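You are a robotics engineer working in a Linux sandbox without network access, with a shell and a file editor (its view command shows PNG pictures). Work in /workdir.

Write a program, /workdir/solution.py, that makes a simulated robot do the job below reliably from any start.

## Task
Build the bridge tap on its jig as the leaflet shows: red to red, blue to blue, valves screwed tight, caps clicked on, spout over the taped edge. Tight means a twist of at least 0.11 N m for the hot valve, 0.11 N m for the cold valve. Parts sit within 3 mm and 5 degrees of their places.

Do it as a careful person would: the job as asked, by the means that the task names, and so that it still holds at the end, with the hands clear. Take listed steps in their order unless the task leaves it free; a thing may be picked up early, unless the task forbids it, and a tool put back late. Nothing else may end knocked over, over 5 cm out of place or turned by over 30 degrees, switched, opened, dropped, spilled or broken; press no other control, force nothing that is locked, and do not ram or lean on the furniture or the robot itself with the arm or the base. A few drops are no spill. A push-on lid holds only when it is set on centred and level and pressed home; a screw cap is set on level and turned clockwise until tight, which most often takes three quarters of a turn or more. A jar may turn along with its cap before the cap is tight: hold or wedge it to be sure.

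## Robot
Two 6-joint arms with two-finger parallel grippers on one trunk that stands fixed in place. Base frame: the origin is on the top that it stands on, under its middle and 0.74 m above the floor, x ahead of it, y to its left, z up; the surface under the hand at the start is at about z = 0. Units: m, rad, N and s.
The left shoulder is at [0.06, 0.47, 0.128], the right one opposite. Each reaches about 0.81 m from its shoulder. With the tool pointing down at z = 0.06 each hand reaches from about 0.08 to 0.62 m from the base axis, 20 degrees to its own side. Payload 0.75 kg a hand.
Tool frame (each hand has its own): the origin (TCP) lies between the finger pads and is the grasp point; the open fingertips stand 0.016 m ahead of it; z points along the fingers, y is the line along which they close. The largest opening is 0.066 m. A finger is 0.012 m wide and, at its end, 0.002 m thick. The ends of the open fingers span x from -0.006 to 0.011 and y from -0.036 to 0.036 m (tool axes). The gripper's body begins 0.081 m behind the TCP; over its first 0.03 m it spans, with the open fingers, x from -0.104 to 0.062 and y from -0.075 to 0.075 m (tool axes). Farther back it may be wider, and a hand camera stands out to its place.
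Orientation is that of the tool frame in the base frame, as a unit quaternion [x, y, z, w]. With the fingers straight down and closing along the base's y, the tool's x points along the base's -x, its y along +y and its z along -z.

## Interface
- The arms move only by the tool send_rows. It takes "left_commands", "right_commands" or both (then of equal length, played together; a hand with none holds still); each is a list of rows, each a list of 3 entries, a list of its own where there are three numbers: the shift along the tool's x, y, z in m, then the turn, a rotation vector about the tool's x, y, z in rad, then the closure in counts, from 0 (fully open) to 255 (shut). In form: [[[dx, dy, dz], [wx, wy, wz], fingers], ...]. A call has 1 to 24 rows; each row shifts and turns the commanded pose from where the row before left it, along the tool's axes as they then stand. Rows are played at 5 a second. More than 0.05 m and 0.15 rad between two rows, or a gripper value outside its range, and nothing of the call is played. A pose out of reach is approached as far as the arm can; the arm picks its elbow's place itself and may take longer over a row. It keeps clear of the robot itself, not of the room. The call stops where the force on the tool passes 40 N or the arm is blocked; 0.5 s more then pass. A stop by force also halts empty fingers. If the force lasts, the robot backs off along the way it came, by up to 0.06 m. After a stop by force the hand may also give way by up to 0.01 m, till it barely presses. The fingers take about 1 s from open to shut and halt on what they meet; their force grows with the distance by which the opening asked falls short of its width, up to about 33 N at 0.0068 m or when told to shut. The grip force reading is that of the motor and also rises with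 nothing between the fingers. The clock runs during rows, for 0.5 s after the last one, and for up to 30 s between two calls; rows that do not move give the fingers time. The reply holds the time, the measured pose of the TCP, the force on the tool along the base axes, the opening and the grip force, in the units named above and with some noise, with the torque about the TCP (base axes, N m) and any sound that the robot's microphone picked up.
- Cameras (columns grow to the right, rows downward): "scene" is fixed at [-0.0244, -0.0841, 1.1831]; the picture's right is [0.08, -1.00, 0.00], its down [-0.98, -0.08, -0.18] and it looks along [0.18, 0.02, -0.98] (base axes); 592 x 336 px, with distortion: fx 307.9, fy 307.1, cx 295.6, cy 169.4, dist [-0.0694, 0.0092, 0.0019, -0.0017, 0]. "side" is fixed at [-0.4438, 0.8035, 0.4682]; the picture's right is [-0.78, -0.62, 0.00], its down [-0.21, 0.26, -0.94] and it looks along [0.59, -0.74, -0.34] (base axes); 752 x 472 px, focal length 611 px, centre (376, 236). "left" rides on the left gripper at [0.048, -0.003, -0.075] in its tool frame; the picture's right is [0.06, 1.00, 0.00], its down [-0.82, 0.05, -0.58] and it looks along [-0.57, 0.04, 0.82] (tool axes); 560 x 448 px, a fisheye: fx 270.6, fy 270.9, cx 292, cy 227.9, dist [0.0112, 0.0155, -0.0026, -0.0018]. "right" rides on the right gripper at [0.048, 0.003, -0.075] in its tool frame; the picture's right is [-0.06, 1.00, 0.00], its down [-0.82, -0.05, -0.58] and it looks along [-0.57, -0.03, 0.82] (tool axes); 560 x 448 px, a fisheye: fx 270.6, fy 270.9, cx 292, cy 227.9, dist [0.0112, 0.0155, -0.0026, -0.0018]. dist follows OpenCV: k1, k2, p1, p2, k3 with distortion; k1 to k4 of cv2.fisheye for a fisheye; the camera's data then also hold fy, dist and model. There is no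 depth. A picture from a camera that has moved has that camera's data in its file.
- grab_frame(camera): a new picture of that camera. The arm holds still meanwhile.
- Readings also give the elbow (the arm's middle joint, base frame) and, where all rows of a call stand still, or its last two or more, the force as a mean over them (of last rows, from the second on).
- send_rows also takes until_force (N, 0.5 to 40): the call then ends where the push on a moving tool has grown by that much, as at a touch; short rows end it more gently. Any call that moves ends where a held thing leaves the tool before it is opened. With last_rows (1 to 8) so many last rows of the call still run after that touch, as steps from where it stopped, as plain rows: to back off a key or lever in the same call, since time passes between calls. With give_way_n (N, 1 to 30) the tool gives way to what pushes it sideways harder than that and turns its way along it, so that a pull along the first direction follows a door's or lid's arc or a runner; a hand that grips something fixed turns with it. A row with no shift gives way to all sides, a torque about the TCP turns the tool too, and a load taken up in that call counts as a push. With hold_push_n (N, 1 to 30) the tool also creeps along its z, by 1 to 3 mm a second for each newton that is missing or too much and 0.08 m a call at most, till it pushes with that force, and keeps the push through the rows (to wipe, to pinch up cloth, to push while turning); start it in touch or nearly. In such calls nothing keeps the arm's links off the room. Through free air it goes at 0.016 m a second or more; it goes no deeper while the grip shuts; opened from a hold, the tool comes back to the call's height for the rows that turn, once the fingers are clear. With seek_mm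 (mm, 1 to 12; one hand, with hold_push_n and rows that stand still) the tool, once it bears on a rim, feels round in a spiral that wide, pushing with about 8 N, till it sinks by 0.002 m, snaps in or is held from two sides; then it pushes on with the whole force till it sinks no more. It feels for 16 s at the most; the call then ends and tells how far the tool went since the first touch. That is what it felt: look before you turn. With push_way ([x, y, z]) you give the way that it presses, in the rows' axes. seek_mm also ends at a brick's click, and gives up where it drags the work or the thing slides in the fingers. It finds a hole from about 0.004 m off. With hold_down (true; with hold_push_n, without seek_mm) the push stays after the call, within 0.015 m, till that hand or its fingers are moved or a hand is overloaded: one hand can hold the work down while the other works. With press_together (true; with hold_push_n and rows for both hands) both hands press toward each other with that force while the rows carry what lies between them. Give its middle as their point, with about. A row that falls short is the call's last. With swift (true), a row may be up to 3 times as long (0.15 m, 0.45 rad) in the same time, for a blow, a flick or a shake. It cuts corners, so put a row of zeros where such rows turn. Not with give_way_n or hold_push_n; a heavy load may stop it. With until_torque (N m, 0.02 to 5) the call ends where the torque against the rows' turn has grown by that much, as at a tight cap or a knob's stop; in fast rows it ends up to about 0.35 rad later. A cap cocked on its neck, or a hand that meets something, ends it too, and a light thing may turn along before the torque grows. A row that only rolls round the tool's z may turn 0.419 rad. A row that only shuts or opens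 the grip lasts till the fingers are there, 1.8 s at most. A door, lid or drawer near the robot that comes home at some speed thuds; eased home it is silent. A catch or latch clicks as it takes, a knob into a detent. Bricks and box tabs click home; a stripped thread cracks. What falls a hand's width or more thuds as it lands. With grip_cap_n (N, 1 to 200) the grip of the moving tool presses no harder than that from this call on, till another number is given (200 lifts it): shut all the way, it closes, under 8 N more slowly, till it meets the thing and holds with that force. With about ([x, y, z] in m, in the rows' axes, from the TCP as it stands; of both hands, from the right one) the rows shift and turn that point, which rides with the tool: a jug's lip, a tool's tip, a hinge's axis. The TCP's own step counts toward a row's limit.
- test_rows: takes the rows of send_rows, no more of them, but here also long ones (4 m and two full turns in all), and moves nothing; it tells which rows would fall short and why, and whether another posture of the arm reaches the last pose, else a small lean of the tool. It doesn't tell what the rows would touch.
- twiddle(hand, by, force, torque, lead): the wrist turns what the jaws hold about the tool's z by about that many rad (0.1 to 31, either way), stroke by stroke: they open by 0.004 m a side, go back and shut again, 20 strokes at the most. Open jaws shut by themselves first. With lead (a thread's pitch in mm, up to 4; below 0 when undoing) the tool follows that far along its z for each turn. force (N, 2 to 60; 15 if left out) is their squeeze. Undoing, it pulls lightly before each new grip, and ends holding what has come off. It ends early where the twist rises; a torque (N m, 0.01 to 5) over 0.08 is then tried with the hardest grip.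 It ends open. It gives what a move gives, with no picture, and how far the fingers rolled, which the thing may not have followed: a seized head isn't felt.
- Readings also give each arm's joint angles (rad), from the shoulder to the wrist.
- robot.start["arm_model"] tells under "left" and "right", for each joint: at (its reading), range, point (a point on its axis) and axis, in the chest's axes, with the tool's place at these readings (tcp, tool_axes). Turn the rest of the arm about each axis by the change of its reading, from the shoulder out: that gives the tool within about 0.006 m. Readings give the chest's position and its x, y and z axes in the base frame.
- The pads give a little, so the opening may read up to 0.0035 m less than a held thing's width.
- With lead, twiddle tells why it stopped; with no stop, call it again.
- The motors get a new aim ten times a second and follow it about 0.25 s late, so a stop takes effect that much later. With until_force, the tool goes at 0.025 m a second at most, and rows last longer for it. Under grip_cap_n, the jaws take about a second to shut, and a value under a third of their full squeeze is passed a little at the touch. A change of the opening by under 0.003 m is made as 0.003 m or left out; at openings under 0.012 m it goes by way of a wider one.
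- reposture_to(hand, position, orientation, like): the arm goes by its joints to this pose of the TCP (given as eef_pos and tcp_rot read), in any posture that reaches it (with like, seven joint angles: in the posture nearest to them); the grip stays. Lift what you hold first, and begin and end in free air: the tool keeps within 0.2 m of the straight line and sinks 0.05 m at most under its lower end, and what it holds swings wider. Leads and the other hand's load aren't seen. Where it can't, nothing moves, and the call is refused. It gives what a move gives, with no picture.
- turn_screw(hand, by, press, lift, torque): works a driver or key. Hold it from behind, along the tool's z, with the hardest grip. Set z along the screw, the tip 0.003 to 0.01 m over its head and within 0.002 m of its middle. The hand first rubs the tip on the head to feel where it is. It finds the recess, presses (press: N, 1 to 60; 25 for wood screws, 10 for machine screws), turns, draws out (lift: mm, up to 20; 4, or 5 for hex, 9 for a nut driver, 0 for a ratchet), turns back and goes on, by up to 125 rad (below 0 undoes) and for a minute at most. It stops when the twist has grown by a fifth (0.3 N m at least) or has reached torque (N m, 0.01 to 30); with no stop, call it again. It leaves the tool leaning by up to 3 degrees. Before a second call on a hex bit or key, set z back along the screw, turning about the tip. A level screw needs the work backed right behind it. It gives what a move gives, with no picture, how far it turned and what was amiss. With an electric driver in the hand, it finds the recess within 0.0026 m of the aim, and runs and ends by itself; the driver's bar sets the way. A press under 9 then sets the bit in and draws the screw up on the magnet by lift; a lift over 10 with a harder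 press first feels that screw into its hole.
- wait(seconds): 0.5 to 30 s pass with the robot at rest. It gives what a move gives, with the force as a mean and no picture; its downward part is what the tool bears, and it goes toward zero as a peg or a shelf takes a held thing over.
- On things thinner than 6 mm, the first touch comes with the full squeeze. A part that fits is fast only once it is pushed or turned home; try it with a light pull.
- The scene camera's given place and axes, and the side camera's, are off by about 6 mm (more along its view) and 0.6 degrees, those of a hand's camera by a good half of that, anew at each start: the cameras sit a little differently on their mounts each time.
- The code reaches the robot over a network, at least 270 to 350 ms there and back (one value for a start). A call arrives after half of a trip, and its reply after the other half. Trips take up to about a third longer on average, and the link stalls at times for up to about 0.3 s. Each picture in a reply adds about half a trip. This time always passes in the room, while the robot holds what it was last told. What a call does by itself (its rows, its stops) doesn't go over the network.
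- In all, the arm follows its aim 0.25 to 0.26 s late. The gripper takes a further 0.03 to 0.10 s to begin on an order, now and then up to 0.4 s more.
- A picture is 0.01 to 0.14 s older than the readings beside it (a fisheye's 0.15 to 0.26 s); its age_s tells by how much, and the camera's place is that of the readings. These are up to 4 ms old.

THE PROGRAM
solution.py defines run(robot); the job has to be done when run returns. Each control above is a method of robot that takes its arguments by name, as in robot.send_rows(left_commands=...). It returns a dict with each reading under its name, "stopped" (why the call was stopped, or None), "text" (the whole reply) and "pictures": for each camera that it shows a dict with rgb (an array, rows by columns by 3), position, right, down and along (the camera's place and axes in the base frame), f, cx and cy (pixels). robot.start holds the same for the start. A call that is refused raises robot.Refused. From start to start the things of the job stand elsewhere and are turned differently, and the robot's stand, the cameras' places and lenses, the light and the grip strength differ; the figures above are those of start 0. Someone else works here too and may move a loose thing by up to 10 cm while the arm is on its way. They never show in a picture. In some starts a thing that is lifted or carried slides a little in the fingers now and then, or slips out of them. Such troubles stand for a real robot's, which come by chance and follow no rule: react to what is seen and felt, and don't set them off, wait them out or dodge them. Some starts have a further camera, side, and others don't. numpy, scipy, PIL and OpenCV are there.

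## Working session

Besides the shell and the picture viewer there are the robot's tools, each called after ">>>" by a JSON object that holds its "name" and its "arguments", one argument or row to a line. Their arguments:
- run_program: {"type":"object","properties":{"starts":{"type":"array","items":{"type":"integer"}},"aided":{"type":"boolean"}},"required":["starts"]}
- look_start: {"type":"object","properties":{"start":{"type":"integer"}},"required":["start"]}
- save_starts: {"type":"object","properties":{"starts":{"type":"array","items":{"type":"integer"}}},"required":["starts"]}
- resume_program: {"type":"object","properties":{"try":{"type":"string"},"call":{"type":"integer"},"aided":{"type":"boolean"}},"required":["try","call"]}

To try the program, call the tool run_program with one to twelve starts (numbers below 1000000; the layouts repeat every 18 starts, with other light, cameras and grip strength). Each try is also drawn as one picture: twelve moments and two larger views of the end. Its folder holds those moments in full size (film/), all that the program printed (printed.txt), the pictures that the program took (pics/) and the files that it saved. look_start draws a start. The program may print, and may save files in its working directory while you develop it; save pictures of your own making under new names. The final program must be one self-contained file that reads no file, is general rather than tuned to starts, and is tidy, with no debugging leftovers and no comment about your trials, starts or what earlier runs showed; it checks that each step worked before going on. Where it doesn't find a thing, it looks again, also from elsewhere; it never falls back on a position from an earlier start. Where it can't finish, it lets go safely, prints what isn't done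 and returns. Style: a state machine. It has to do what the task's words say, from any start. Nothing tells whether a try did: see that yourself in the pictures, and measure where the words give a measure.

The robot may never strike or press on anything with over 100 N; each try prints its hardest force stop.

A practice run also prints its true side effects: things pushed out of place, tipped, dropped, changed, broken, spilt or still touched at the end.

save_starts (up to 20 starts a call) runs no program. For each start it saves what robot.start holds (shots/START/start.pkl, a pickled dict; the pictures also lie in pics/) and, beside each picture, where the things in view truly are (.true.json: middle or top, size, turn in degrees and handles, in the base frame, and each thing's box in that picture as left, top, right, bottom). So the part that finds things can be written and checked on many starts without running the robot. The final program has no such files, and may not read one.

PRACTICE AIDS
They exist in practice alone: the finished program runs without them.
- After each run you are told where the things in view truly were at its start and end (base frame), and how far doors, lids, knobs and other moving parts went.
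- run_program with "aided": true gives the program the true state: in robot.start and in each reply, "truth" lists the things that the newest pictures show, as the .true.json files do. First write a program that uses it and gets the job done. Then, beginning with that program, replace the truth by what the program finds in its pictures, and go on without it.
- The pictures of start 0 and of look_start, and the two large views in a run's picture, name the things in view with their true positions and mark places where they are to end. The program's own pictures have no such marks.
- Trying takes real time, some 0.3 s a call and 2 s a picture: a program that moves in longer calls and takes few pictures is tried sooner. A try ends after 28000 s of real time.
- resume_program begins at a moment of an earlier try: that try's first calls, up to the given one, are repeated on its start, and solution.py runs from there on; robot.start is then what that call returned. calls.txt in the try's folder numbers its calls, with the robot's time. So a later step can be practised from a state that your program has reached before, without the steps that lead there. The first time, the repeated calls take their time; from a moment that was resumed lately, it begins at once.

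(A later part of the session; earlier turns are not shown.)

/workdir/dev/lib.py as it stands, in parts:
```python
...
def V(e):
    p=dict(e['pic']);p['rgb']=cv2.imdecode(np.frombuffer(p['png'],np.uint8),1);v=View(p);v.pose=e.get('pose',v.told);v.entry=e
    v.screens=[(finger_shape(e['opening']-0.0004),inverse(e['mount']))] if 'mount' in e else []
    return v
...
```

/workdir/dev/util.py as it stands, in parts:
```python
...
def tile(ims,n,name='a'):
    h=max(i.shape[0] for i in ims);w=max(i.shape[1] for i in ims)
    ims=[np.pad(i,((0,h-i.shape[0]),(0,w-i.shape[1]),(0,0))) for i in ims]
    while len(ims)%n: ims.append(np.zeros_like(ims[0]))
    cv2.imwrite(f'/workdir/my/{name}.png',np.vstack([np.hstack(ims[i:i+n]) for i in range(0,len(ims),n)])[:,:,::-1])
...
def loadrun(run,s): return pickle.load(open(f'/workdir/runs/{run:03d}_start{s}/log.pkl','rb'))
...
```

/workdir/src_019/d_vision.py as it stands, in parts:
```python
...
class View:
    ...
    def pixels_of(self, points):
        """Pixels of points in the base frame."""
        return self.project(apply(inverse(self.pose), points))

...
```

```bash
cd /workdir && cat src/d_vision.py; tail -70 runs/019_start63/trace.txt | cut -c1-220
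```

```text
# ---------------------------------------------------------------- pictures, and fitting shapes to them

EDGE_FLOOR = 0.014
DIRECTIONS = 8


class View:
    """One picture with its lens."""

    def __init__(self, picture):
        self.rgb = np.ascontiguousarray(picture["rgb"])
        self.height, self.width = self.rgb.shape[:2]
        self.focal = np.array([picture["f"], picture.get("fy", picture["f"])], float)
        self.centre = np.array([picture["cx"], picture["cy"]], float)
        self.fisheye = picture.get("model") == "fisheye"
        self.dist = np.array(picture.get("dist", np.zeros(5)), float)
        axes = np.array([picture["right"], picture["down"], picture["along"]], float).T
        self.told = frame(picture["position"], Rotation.from_matrix(axes).as_matrix())
        self.pose = self.told
        pixels = self.rgb[::4, ::4].reshape(-1, 3)
        self.ground = np.median(pixels[pixels[:, 1] >= np.percentile(pixels[:, 1], 50)], axis=0).astype(np.float32) + 1
        self.colour = cv2.GaussianBlur(self.rgb.astype(np.float32), (0, 0), 0.7) / self.ground
        red, green, blue = cv2.split(self.colour)
        self.tones = cv2.merge([(red + 2 * green + blue) / 4, 1.2 * (red - green), 0.7 * (green - blue)])
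        rows, columns = np.mgrid[:self.height, :self.width]
        self.usable = (np.minimum(rows, self.height - 1 - rows) > 2) & (np.minimum(columns, self.width - 1 - columns) > 2)
        if self.fisheye:
            self.usable &= np.hypot(columns - self.centre[0], rows - self.centre[1]) < 285
        self.screens = []

    def project(self, points):
        """Pixels of points in the camera's frame."""
        k = self.dist
        if self.fisheye:
            r = np.maximum(np.hypot(points[..., 0], points[..., 1]), 1e-12)
            t = np.arctan2(r, points[..., 2])
            tt = t * t
            plane = points[..., :2] * (t * (1 + tt * (k[0] + tt * (k[1] + tt * (k[2] + tt * k[3])))) / r)[..., None]
        else:
            x, y = np.moveaxis(points[..., :2] / np.maximum(points[..., 2:], 1e-3), -1, 0)
            rr = np.minimum(x * x + y * y, 3)
            gain = 1 + rr * (k[0] + rr * (k[1] + rr * k[4]))
            plane = np.stack([x * gain + 2 * k[2] * x * y + k[3] * (rr + 2 * x * x),
                              y * gain + 2 * k[3] * x * y + k[2] * (rr + 2 * y * y)], -1)
        return plane * self.focal + self.centre

    def ray(self, pixel):
        """The direction of a pixel in the camera's frame."""
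        wanted = (np.asarray(pixel, float) - self.centre) / self.focal
        guess = wanted.copy()
        for _ in range(6):
            size = np.maximum(np.linalg.norm(guess, axis=-1, keepdims=True), 1e-9)
            way = np.concatenate([guess, size / np.tan(size) if self.fisheye else np.ones_like(size)], -1)
            guess = guess + wanted - (self.project(way) - self.centre) / self.focal
        return unit(way)

    def sees(self, pixels):
        index = np.rint(pixels).astype(int)
        return self.usable[index[..., 1].clip(0, self.height - 1), index[..., 0].clip(0, self.width - 1)]

    def sample(self, image, pixels):
        pixels = pixels.astype(np.float32)
        return cv2.remap(image, pixels[..., 0], pixels[..., 1], cv2.INTER_LINEAR, borderMode=cv2.BORDER_REPLICATE)

    def pixels_of(self, points):
        """Pixels of points in the base frame."""
        return self.project(apply(inverse(self.pose), points))

    def shows(self, points):
        """Which points in the base frame are in the picture and not behind the fingers."""
        shown = self.sees(self.pixels_of(points))
        for screen, place in self.screens:
            back = inverse(self.pose @ place)
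            shown &= ~screen.hides(apply(back, points), apply(back, self.pose[:3, 3]))
        return shown

    def pixel_size(self, point):
        return length(point - self.pose[:3, 3]) / self.focal[0]

    @cached_property
    def responses(self):
        """How much each pixel looks like an edge, for each of a few directions."""
        gx, gy = (cv2.Scharr(self.tones, -1, *order, scale=1 / 32) for order in ((1, 0), (0, 1)))
        xx, xy, yy = (gx * gx).sum(2), (gx * gy).sum(2), (gy * gy).sum(2)
        angles = np.arange(DIRECTIONS) * np.pi / DIRECTIONS
        across = [np.sqrt(np.maximum(c * c * xx + 2 * c * s * xy + s * s * yy, 0))
                  for c, s in zip(np.cos(angles).tolist(), np.sin(angles).tolist())]
        clear = [np.maximum(across[i] - across[(i + DIRECTIONS // 2) % DIRECTIONS], 0) ** 2 for i in range(DIRECTIONS)]
        return [np.where(self.usable, level / (level + (1.5 * EDGE_FLOOR) ** 2), np.float32(0.2)) for level in clear]

    @cached_property
    def sharp(self):
        """The pixels that lie on clear edges."""
        return (np.max(self.responses, axis=0) > 0.7).astype(np.float32)

    def tint(self, points):
        """How red (above 0) or blue (below 0) the most coloured of some points in the base frame are."""
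        red, green, blue = self.sample(self.colour, self.pixels_of(points)[None])[0].T
        weight = self.shows(points) / (red + green + blue + 1e-3)
        return float(np.sort((red - green) * weight)[-3].clip(0) - np.sort((blue - green) * weight)[-3].clip(0))


class Contour:
    """The edge points of a shape that a view should show, with the shape at a pose in the camera's frame."""

    def __init__(self, view, shape, pose, screens=()):
        rows = shape.visible_edges(inverse(pose)[:3, 3])
        seen = apply(pose, rows[:, :3])
        pixels = view.project(seen)
        tangent = view.project(seen + 1e-4 * rows[:, 3:6] @ pose[:3, :3].T) - pixels
        scale = 1e-4 * view.focal[0] / np.linalg.norm(seen, axis=1)
        keep = view.sees(pixels) & (np.linalg.norm(tangent, axis=1) > 0.15 * scale)
        self.share = keep.sum() / max(len(keep), 1)
        for screen, place in screens:
            back = inverse(place)
            lifted = apply(back @ pose, rows[:, :3] + GAP * rows[:, 6:9])
            keep[keep] = ~screen.hides(lifted[keep], back[:3, 3])
        self.points, self.pixels, self.weights = rows[keep, :3], pixels[keep], rows[keep, 9]
        self.tangents = unit(tangent[keep])
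        self.normals = self.tangents[:, ::-1] * [1, -1]

    def nearest_edges(self, view, reach):
        """For each point, the offset of the likeliest edge across it and how clear that edge is (0 to 1)."""
        steps = np.arange(-np.ceil(reach) - 1.5, np.ceil(reach) + 1.75, 0.5)
        line = self.pixels[:, None] + steps[:, None] * self.normals[:, None]
        left, middle, right = (view.sample(view.tones, line + k * self.tangents[:, None]) for k in (-1, 0, 1))
        tones = (left + middle + right) / 3
        across = np.linalg.norm(tones[:, 2:] - tones[:, :-2], axis=2)
        along = np.linalg.norm(right - left, axis=2)[:, 1:-1] / 2
        before, here, after = across[:, :-2], across[:, 1:-1], across[:, 2:]
        offsets = steps[2:-2] + 0.25 * (before - after) / np.minimum(before - 2 * here + after, -1e-9)
        clear = np.maximum(here - along[:, 1:-1], 0)
        level = clear ** 2 / (clear ** 2 + EDGE_FLOOR ** 2) * (here >= before) * (here > after) * view.sees(line[:, 2:-2])
        offsets = np.where(level > 0, offsets, reach)
        best = (level * (clear + 1e-9) ** 0.25 * np.exp(-np.square(offsets / reach))).argmax(1)
        index = np.arange(len(best))
        return offsets[index, best], level[index, best]


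class Fit:
    """A shape's pose in the camera's frame, how well the edges agree (0 to 1), and what the picture alone fixes."""

    def __init__(self, pose, score=0.0, count=0, information=None, surprise=0.0):
        self.pose, self.score, self.count, self.surprise = pose, score, count, surprise
        self.information = np.zeros((6, 6)) if information is None else information


def fit_shape(view, shape, guess, doubt, start=None, reaches=(4, 2.5, 1.5, 1.2), screens=()):
    """Moves a shape onto the picture's edges; doubt is the covariance of the guess, in the shape's own frame."""
    pose = guess if start is None else start
    prior = np.linalg.inv(doubt)
    for reach in reaches:
        contour = Contour(view, shape, pose, screens)
        if len(contour.points) < 12:
            return Fit(pose)
        offsets, level = contour.nearest_edges(view, reach)
        seen = apply(pose, contour.points)
        slope = np.stack([((view.project(seen + 1e-5 * axis) - contour.pixels) * contour.normals).sum(1) / 1e-5
                          for axis in pose[:3, :3].T], 1)
        jacobian = np.hstack([slope, np.cross(contour.points, slope)])
        strayed = twist_of(inverse(guess) @ pose)
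        step = np.zeros(6)
        for width in (1.0, 0.6, 0.4, 0.4):
            error = offsets - jacobian @ step
            weights = contour.weights * level / (1 + np.square(error / (width * reach))) ** 2
            information = (jacobian.T * weights) @ jacobian
            step = np.linalg.solve(information + prior, (jacobian.T * weights) @ offsets - prior @ strayed)
        pose = pose @ nudge(step)
    agree = level * np.exp(-0.5 * np.square((offsets - jacobian @ step) / 0.7))
    strayed = twist_of(inverse(guess) @ pose)
    return Fit(pose, float(agree @ contour.weights / contour.weights.sum()), len(agree), information,
               float(np.sqrt(strayed @ prior @ strayed)))


def slide_shape(view, shape, pose, radius, peaks=1, screens=()):
    """Slides a shape's outline over the picture; gives the best scores, each with the pose swung to that place."""
    contour = Contour(view, shape, pose, screens)
    if len(contour.points) < 12:
        return []
    radius = int(radius)
    total = np.zeros((2 * radius + 1, 2 * radius + 1), np.float32)
    bins = np.rint(np.arctan2(contour.normals[:, 1], contour.normals[:, 0]) / np.pi * DIRECTIONS).astype(int) % DIRECTIONS
    chosen = np.unique(np.linspace(0, len(bins) - 1, 160).astype(int))
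    for i in chosen:
        x, y = np.rint(contour.pixels[i]).tolist()
        total += float(contour.weights[i]) * cv2.getRectSubPix(view.responses[bins[i]], total.shape, (x, y))
    total /= contour.weights[chosen].sum()
    middle = contour.pixels.mean(0)
    found = []
    for _ in range(peaks):
        y, x = np.unravel_index(total.argmax(), total.shape)
        old, new = view.ray(np.array([middle, middle + [x - radius, y - radius]]))
        found.append((float(total[y, x]), frame(rotation=turn(np.cross(old, new))) @ pose))
        total[max(y - 3, 0):y + 4, max(x - 3, 0):x + 4] = 0
    return found
  #1317 fit index cap 0.85 n=54 sur=0.1 d=[ 0.1  0.1 -0.1] r=[ 0.1 -0.1  0. ]
  #1317 fit index cap 0.86 n=53 sur=2.2 d=[0.3 0.5 5.5] r=[ 0.4 -0.3  0.1]
  #1317 fit index cap 0.78 n=55 sur=4.4 d=[ 0.6  1.1 10.8] r=[ 1.  -0.7  0.1]
  #1317 fit assembly 0.61 n=764 sur=1.0 d=[ 0.1 -0.4 -0.5] r=[-0.1 -0.   0.1]
  settle 6x [0.2 0.6 2.2] [-0.  -0.3  0.2] [-0.3  0.3  0.1]
[1324 t=2771] enter:index cap (blue)
  settle 1x [-0.  -0.3 11.2] [ 1.   0.9 10.8] [ 0.9 -0.5 -0.1]
  settle 1x [1.  0.9 9.8] [0.7 0.8 9.7] [ 0.8 -0.5  0.1]
  #1327 fit index cap 0.84 n=53 sur=0.1 d=[-0.1 -0.1  0.1] r=[-0.5  0.2  0.1]
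  #1327 fit index cap 0.85 n=53 sur=2.3 d=[0.1 0.2 5.7] r=[-0.2 -0.   0.1]
  #1327 fit index cap 0.53 n=43 sur=3.3 d=[2.1 3.7 6.1] r=[-3.1  1.7  0.1]
  entered withdraw depth -3.8 lean 0.5
[1329 t=2779] align:index cap (blue)
  #1330 fit index cap 0.85 n=54 sur=0.1 d=[ 0.1  0.1 -0.1] r=[ 0.1 -0.1  0. ]
  #1330 fit index cap 0.86 n=53 sur=2.2 d=[0.2 0.5 5.5] r=[ 0.4 -0.3  0. ]
  #1330 fit index cap 0.79 n=53 sur=4.4 d=[ 0.5  1.  10.9] r=[ 0.8 -0.6  0.1]
  #1330 fit assembly 0.61 n=772 sur=0.5 d=[-0.2 -0.  -0.2] r=[ 0.  0. -0.]
  settle 1x [ 0.7  0.5 -0. ] [ 0.1  0.2 -0.1] [-0.4  0.3 -0.1]
[1332 t=2783] enter:index cap (blue)
  settle 1x [ 0.1  0.2 10.9] [ 0.8  1.  10.7] [ 0.5 -0.5 -0.1]
  settle 1x [0.8 1.  9.7] [0.8 1.  9.5] [ 0.6 -0.5 -0.1]
  #1335 fit index cap 0.83 n=53 sur=0.1 d=[-0.1 -0.2  0.1] r=[-0.3  0.3 -0.1]
  #1335 fit index cap 0.84 n=52 sur=2.3 d=[0.1 0.3 5.7] r=[-0.   0.1 -0. ]
  #1335 fit index cap 0.45 n=32 sur=0.5 d=[0.5 1.  0.5] r=[ 0.3 -0.  -0.1]
  entered withdraw depth -3.6 lean 0.4
[1338 t=2792] align:index cap (blue)
  #1339 fit index cap 0.87 n=52 sur=0.1 d=[ 0.1  0.2 -0.1] r=[ 0.3  0.  -0.1]
  #1339 fit index cap 0.86 n=53 sur=2.2 d=[0.2 0.5 5.6] r=[ 0.5 -0.2 -0.1]
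  #1339 fit index cap 0.79 n=52 sur=4.4 d=[ 0.5  1.  10.9] r=[ 0.7 -0.4  0. ]
  #1339 fit assembly 0.59 n=758 sur=0.8 d=[-0.4 -0.4 -0.5] r=[-0.  0. -0.]
  settle 5x [0.2 1.2 0.8] [-0.3 -0.3  0.2] [-0.5 -0.  -0.2]
[1345 t=2802] enter:index cap (blue)
  settle 1x [-0.3 -0.3 11.2] [ 0.1  0.2 11. ] [ 0.7 -0.9 -0.2]
  settle 1x [ 0.1  0.2 10. ] [0.  0.2 9.8] [ 0.7 -0.9 -0.2]
  #1348 fit index cap 0.85 n=53 sur=0.2 d=[-0.1 -0.1  0.2] r=[-0.5  0.4 -0.1]
  #1348 fit index cap 0.85 n=51 sur=2.3 d=[0.1 0.3 5.8] r=[-0.2  0.2 -0.1]
  #1348 fit index cap 0.47 n=33 sur=0.6 d=[0.1 0.6 1. ] r=[-0.5  0.6 -0.3]
  entered withdraw depth -4.0 lean 0.6
[1350 t=2810] align:index cap (blue)
  #1351 fit index cap 0.87 n=52 sur=0.0 d=[ 0.  0. -0.] r=[ 0. -0.  0.]
  #1351 fit index cap 0.85 n=51 sur=2.2 d=[0.2 0.4 5.6] r=[ 0.3 -0.2  0. ]
  #1351 fit index cap 0.78 n=51 sur=4.4 d=[ 0.5  1.  10.9] r=[ 0.6 -0.5  0.1]
  #1351 fit assembly 0.61 n=771 sur=0.4 d=[-0.  -0.  -0.2] r=[ 0.  0. -0.]
  settle 1x [0.3 0.6 1.3] [-0.1 -0.1 -0. ] [-0.3  0.2  0.2]
[1353 t=2814] enter:index cap (blue)
  settle 1x [-0.1 -0.1 11. ] [ 0.5  1.  10.8] [ 0.9 -0.5  0.2]
  settle 1x [0.5 1.  9.8] [0.6 1.1 9.6] [ 0.9 -0.6  0.2]
  #1356 fit index cap 0.86 n=53 sur=0.2 d=[-0.1 -0.2  0.2] r=[-0.9  0.6 -0. ]
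  #1356 fit index cap 0.87 n=52 sur=2.3 d=[0.1 0.2 5.8] r=[-0.6  0.4 -0. ]
  #1356 fit index cap 0.41 n=61 sur=2.1 d=[-2.  -0.9  1.2] r=[-4.   3.9 -1.3]
  entered withdraw depth -3.7 lean 0.1
[1358 t=2822] align:index cap (blue)
  #1359 fit index cap 0.85 n=53 sur=0.1 d=[ 0.1  0.2 -0.2] r=[ 0.2 -0.1 -0. ]
  #1359 fit index cap 0.87 n=51 sur=2.2 d=[0.3 0.6 5.4] r=[ 0.5 -0.3 -0. ]
  #1359 fit index cap 0.78 n=51 sur=4.3 d=[ 0.7  1.2 10.7] r=[ 0.9 -0.6  0.1]
  #1359 fit assembly 0.60 n=773 sur=0.8 d=[-0.6 -0.5 -0.4] r=[-0.   0.1  0. ]
  settle 6x [2.9 1.4 0. ] [-0.8  0.5 -0. ] [-0.5  0.7  0. ]
[1366 t=2834] enter:index cap (blue)
  settle 1x [-0.8  0.5 11. ] [ 0.3  1.7 10.8] [ 0.8 -0.5  0. ]
  settle 1x [0.3 1.7 9.8] [0.1 1.4 6.5] [ 0.2 -0.2  0.1]
  #1369 fit index cap 0.79 n=58 sur=1.2 d=[0.2 0.4 3. ] r=[-0.5  0.   0.1]
  #1369 fit index cap 0.72 n=57 sur=3.4 d=[0.6 1.2 8.3] r=[ 0.1 -0.2  0.1]
  #1369 fit index cap 0.44 n=31 sur=1.4 d=[1.6 2.4 1.8] r=[-0.3 -0.5  0.4]
  entered withdraw depth -3.5 lean 0.4
[1369 t=2837] withdraw:index cap (blue)
  TROUBLE the part does not go on
[1372 t=2843] put_back:index cap (blue)
  TROUBLE there is no place to set the part down
[1372 t=2843] give_up:index cap (blue)
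[1373 t=2846] put_back:index cap (blue)
```

```bash
cd /workdir && grep -n "index cap (\|SEEN index\|TROUBLE\|CHECK" runs/019_start63/trace.txt | grep -v "align:\|enter:" | sed -n 1,200p | cut -c1-170 | awk -F: '$1>560' | head -110
```

```text
567:  CHECK seen [-0.1 -0.2 -0.3  0.4 -0.3  9.8] choose TRUTH cross handle [340. -91. 172.] [0.164, 0.18] yaw 10.0 tilt 0
568:[947 t=2098] plan:index cap (red)
570:[947 t=2098] approach:index cap (red)
572:[951 t=2110] grasp:index cap (red)
576:[957 t=2121] set_down:index cap (red)
581:[966 t=2140] examine:index cap (red)
584:  #970 SEEN index cap red [134.6  -0.8   6.9] lean 0 merit 1.17 kept sure true 4 mm red index cap tilt 0
585:  #970 SEEN index cap red [134.5  -0.8   6.9] lean 0 merit 1.16 ignored  true 4 mm red index cap tilt 0
586:[970 t=2151] plan:index cap (red)
588:[970 t=2151] approach:index cap (red)
590:[976 t=2170] grasp:index cap (red)
607:[996 t=2204] insert:index cap (red)
614:[1003 t=2216] check:index cap (red)
618:  CHECK seen [ 0.2 -0.3  0.4  0.2 -0.   0. ] choose TRUTH red index cap [340.  90. 187.] [0.18, 0.194] yaw 13.0 tilt 0
619:[1004 t=2216] plan:index cap (blue)
621:[1004 t=2216] approach:index cap (blue)
623:[1009 t=2235] grasp:index cap (blue)
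627:[1015 t=2246] set_down:index cap (blue)
632:[1024 t=2264] examine:index cap (blue)
635:  #1027 SEEN index cap blue [135.5  -1.2   8.9] lean 90 merit 0.95 ignored  true 4 mm blue index cap tilt 90
636:  #1027 SEEN index cap blue [138.2  -3.8   9.1] lean 90 merit 1.17 kept sure true 4 mm blue index cap tilt 90
637:[1027 t=2268] plan:index cap (blue)
639:[1027 t=2268] approach:index cap (blue)
641:[1030 t=2274] grasp:index cap (blue)
645:[1037 t=2286] set_down:index cap (blue)
650:[1049 t=2311] examine:index cap (blue)
653:  #1053 SEEN index cap blue [135.2  -0.3   7.1] lean 0 merit 0.91 ignored  true 4 mm blue index cap tilt 180
654:  #1053 SEEN index cap blue [135.5  -2.1   7.8] lean 179 merit 0.94 kept sure true 4 mm blue index cap tilt 180
655:[1053 t=2322] plan:index cap (blue)
657:[1053 t=2322] approach:index cap (blue)
659:[1057 t=2332] grasp:index cap (blue)
663:[1065 t=2346] set_down:index cap (blue)
668:[1074 t=2365] examine:index cap (blue)
671:  #1077 SEEN index cap blue [133.9   0.1   8.9] lean 90 merit 0.97 ignored  true 4 mm blue index cap tilt 90
672:  #1077 SEEN index cap blue [136.6  -2.8   9.2] lean 90 merit 1.16 kept sure true 4 mm blue index cap tilt 90
673:[1077 t=2369] plan:index cap (blue)
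675:[1077 t=2369] approach:index cap (blue)
677:[1080 t=2375] grasp:index cap (blue)
681:[1088 t=2389] set_down:index cap (blue)
686:[1100 t=2414] examine:index cap (blue)
689:  #1104 SEEN index cap blue [136.6   0.1   7. ] lean 0 merit 0.88 ignored  true 3 mm blue index cap tilt 180
690:  #1104 SEEN index cap blue [136.6   0.1   7. ] lean 0 merit 0.88 kept sure true 3 mm blue index cap tilt 180
691:[1104 t=2425] plan:index cap (blue)
693:[1104 t=2425] approach:index cap (blue)
695:[1107 t=2430] grasp:index cap (blue)
777:[1176 t=2541] withdraw:index cap (blue)
778:  TROUBLE the part does not go on
857:[1236 t=2634] withdraw:index cap (blue)
858:  TROUBLE the part does not go on
859:[1239 t=2640] put_back:index cap (blue)
860:  TROUBLE there is no place to set the part down
939:[1302 t=2736] withdraw:index cap (blue)
940:  TROUBLE the part does not go on
941:[1305 t=2742] put_back:index cap (blue)
942:  TROUBLE there is no place to set the part down
1021:[1369 t=2837] withdraw:index cap (blue)
1022:  TROUBLE the part does not go on
1023:[1372 t=2843] put_back:index cap (blue)
1024:  TROUBLE there is no place to set the part down
1025:[1372 t=2843] give_up:index cap (blue)
1026:[1373 t=2846] put_back:index cap (blue)
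```

```bash
cd /workdir && cat dev/lib.py dev/util.py | head -90; cat > dev/q1.py <<'E'
from lib import *
L=loadrun(19,63)['log'];ims=[]
for e in L:
    if e['kind']=='pic' and e['n'] in (970,1027,1030,1053,1057,1077,1080,1104,1107,1016,1036,1087) or e['kind']=='pic' and 1012<e['n']<1120 and e['tag'].startswith(('set_down',)):
        v=V(e);t=[t for t in e['truth'] if t['name']==('red index cap' if e['n']<1000 else 'blue index cap')][0]
        x,y=np.rint(v.pixels_of(np.array(t['centre']))).astype(int)
        im=cv2.resize(cv2.getRectSubPix(v.rgb,(80,80),(float(x),float(y))),None,fx=4,fy=4,interpolation=cv2.INTER_CUBIC)
        cv2.putText(im,f"{e['n']} {e['tag'][:6]} t{t['tilt']}",(3,14),0,0.5,(255,255,0),1);ims.append(im)
tile(ims,4)
E
cd dev && python3 q1.py
```

```text
import glob as _g
for _f in sorted(_g.glob('/workdir/src/[a-z]_*.py')):
    exec(compile(open(_f).read(),_f,'exec'),globals())
from util import *
import time
np.set_printoptions(precision=3,suppress=True,linewidth=200)
def overlay(view,items,k=3,box=None,gamma=0.8,pad=14):
    cs=[Contour(view,it[0],it[1],it[2] if len(it)>2 else ()) for it in items]
    if box is None:
        a=np.vstack([c.pixels for c in cs]+[np.zeros((0,2))])
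        if not len(a): a=np.array([[280,200.]])
        box=[*(a.min(0)-pad).clip(0).astype(int),*(a.max(0)+pad).astype(int)]
    x0,y0,x1,y1=box
    im=zoom((255*(view.rgb[y0:y1,x0:x1]/255.)**gamma).astype(np.uint8),k)
    for c in cs:
        for p in c.pixels:
            q=((p-[x0,y0]+0.5)*k-0.5)
            cv2.circle(im,(int(round(q[0])),int(round(q[1]))),1 if k>2 else 0,(0,255,0),-1)
    return im
def dark_mask(v):
    g=cv2.GaussianBlur(v.rgb,(0,0),1.5).astype(float);m=(g.max(2)<85)&(g.max(2)-g.min(2)<22)
    m=cv2.morphologyEx(m.astype(np.uint8),cv2.MORPH_OPEN,np.ones((7,7),np.uint8))
    n,lab=cv2.connectedComponents(m);keep=np.unique(lab[-60:][m[-60:]>0])
    m=np.isin(lab,keep)
    v.usable&=cv2.dilate(m.astype(np.uint8),np.ones((7,7),np.uint8))==0
def refine_dims(build,D,obs,free,iters=4,reach=2.0,prior=2.0,verbose=True):
    """obs: list of dict(view,pose,doubt,guess[,screens]); joint Gauss-Newton with poses eliminated"""
    D=np.array(D,float);D0=D.copy()
    for it in range(iters):
        S=build(D);Sd=[]
        for j in free:
            E=D.copy();E[j]+=0.002;Sd.append(build(E))
        H=np.eye(len(free))/prior**2;g=-(D-D0)[free]/prior**2;sc=[]
        for o in obs:
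            v=o['view'];f=fit_shape(v,S,o['guess'],o['doubt'],start=o['pose'],reaches=(reach,1.5),screens=o.get('screens',()));o['pose']=X=f.pose;o['fit']=f;sc.append(f.score)
            eye=inverse(X)[:3,3];rows=S.edges(eye);c=Contour(v,S,X,o.get('screens',()))
            if len(c.points)<12: continue
            idx=[np.abs(rows[:,:3]-p).sum(1).argmin() for p in c.points]
            off,lev=c.nearest_edges(v,reach);seen=apply(X,c.points)
            slope=np.stack([((v.project(seen+1e-5*a)-c.pixels)*c.normals).sum(1)/1e-5 for a in X[:3,:3].T],1)
            Jp=np.hstack([slope,np.cross(c.points,slope)]);Jd=[]
            for s2 in Sd:
                r2=s2.edges(eye)
                Jd.append(((r2[idx,:3]-c.points)*slope).sum(1)/0.002 if len(r2)==len(rows) else np.zeros(len(idx)))
            Jd=np.array(Jd).T
            w=c.weights*lev/(1+(off/(0.5*reach))**2)**2
            P=np.linalg.inv(o['doubt']);st=twist_of(inverse(o['guess'])@X)
            A=(Jp.T*w)@Jp+P;B=(Jp.T*w)@Jd;gp=(Jp.T*w)@off-P@st
            H+=(Jd.T*w)@Jd-B.T@np.linalg.solve(A,B);g+=(Jd.T*w)@off-B.T@np.linalg.solve(A,gp)
        D[free]+=1.4*np.linalg.solve(H,g)
        if verbose and (it in(0,iters-2,iters-1)): print(np.round(D,2).tolist(),'score %.3f'%np.mean(sc))
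    if verbose: print(' sd',np.round(np.sqrt(np.diag(np.linalg.inv(H))),2).tolist())
    return D
def V(e):
    p=dict(e['pic']);p['rgb']=cv2.imdecode(np.frombuffer(p['png'],np.uint8),1);v=View(p);v.pose=e.get('pose',v.told);v.entry=e
    v.screens=[(finger_shape(e['opening']-0.0004),inverse(e['mount']))] if 'mount' in e else []
    return v
import os,json
if os.path.exists('/workdir/my/a.png'): os.remove('/workdir/my/a.png')
def shot_truth(n):
    T={}
    for f in _g.glob(f'/workdir/shots/{n%18}/pics/*.true.json'):
        j=json.load(open(f))
        for t in (j if isinstance(j,list) else j['things']): T[(t['name'],tuple(t['centre']))]=t
    return list(T.values())
import cv2,numpy as np,pickle,glob
def load(run): return pickle.load(open(glob.glob(f'/workdir/runs/{run:03d}_*/log.pkl')[0],'rb'))
def tile(ims,n,name='a'):
    h=max(i.shape[0] for i in ims);w=max(i.shape[1] for i in ims)
    ims=[np.pad(i,((0,h-i.shape[0]),(0,w-i.shape[1]),(0,0))) for i in ims]
    while len(ims)%n: ims.append(np.zeros_like(ims[0]))
    cv2.imwrite(f'/workdir/my/{name}.png',np.vstack([np.hstack(ims[i:i+n]) for i in range(0,len(ims),n)])[:,:,::-1])
def zoom(im,k): return cv2.resize(np.ascontiguousarray(im),None,fx=k,fy=k,interpolation=cv2.INTER_CUBIC)
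def project(pic,P,pos=None,R=None):
    if pos is None: pos=np.array(pic['position']);R=np.array([pic['right'],pic['down'],pic['along']]).T
    c=(np.atleast_2d(P)-pos)@R
    m=pic.get('model');fy=pic.get('fy',pic['f'])
    if m=='fisheye':
        r=np.hypot(c[:,0],c[:,1]);t=np.arctan2(r,c[:,2]);k=pic['dist'];t2=t*t
        s=t*(1+t2*(k[0]+t2*(k[1]+t2*(k[2]+t2*k[3]))))/np.maximum(r,1e-9);x,y=c[:,0]*s,c[:,1]*s
    else:
        x,y=c[:,0]/c[:,2],c[:,1]/c[:,2]
        if m=='radial':
            k1,k2,p1,p2,k3=pic['dist'];r2=x*x+y*y;g=1+r2*(k1+r2*(k2+r2*k3))
            x,y=x*g+2*p1*x*y+p2*(r2+2*x*x),y*g+p1*(r2+2*y*y)+2*p2*x*y
    return np.stack([pic['f']*x+pic['cx'],fy*y+pic['cy']],1)
def loadrun(run,s): return pickle.load(open(f'/workdir/runs/{run:03d}_start{s}/log.pkl','rb'))
def plane_view(pic,O,ex,ey,w,h,res,pos=None,R=None,grid=0.01):
    a,b=np.meshgrid((np.arange(w)-w/2)*res,(np.arange(h)-h/2)*res)
    P=np.array(O)+a.reshape(-1,1)*np.array(ex)+b.reshape(-1,1)*np.array(ey)
```

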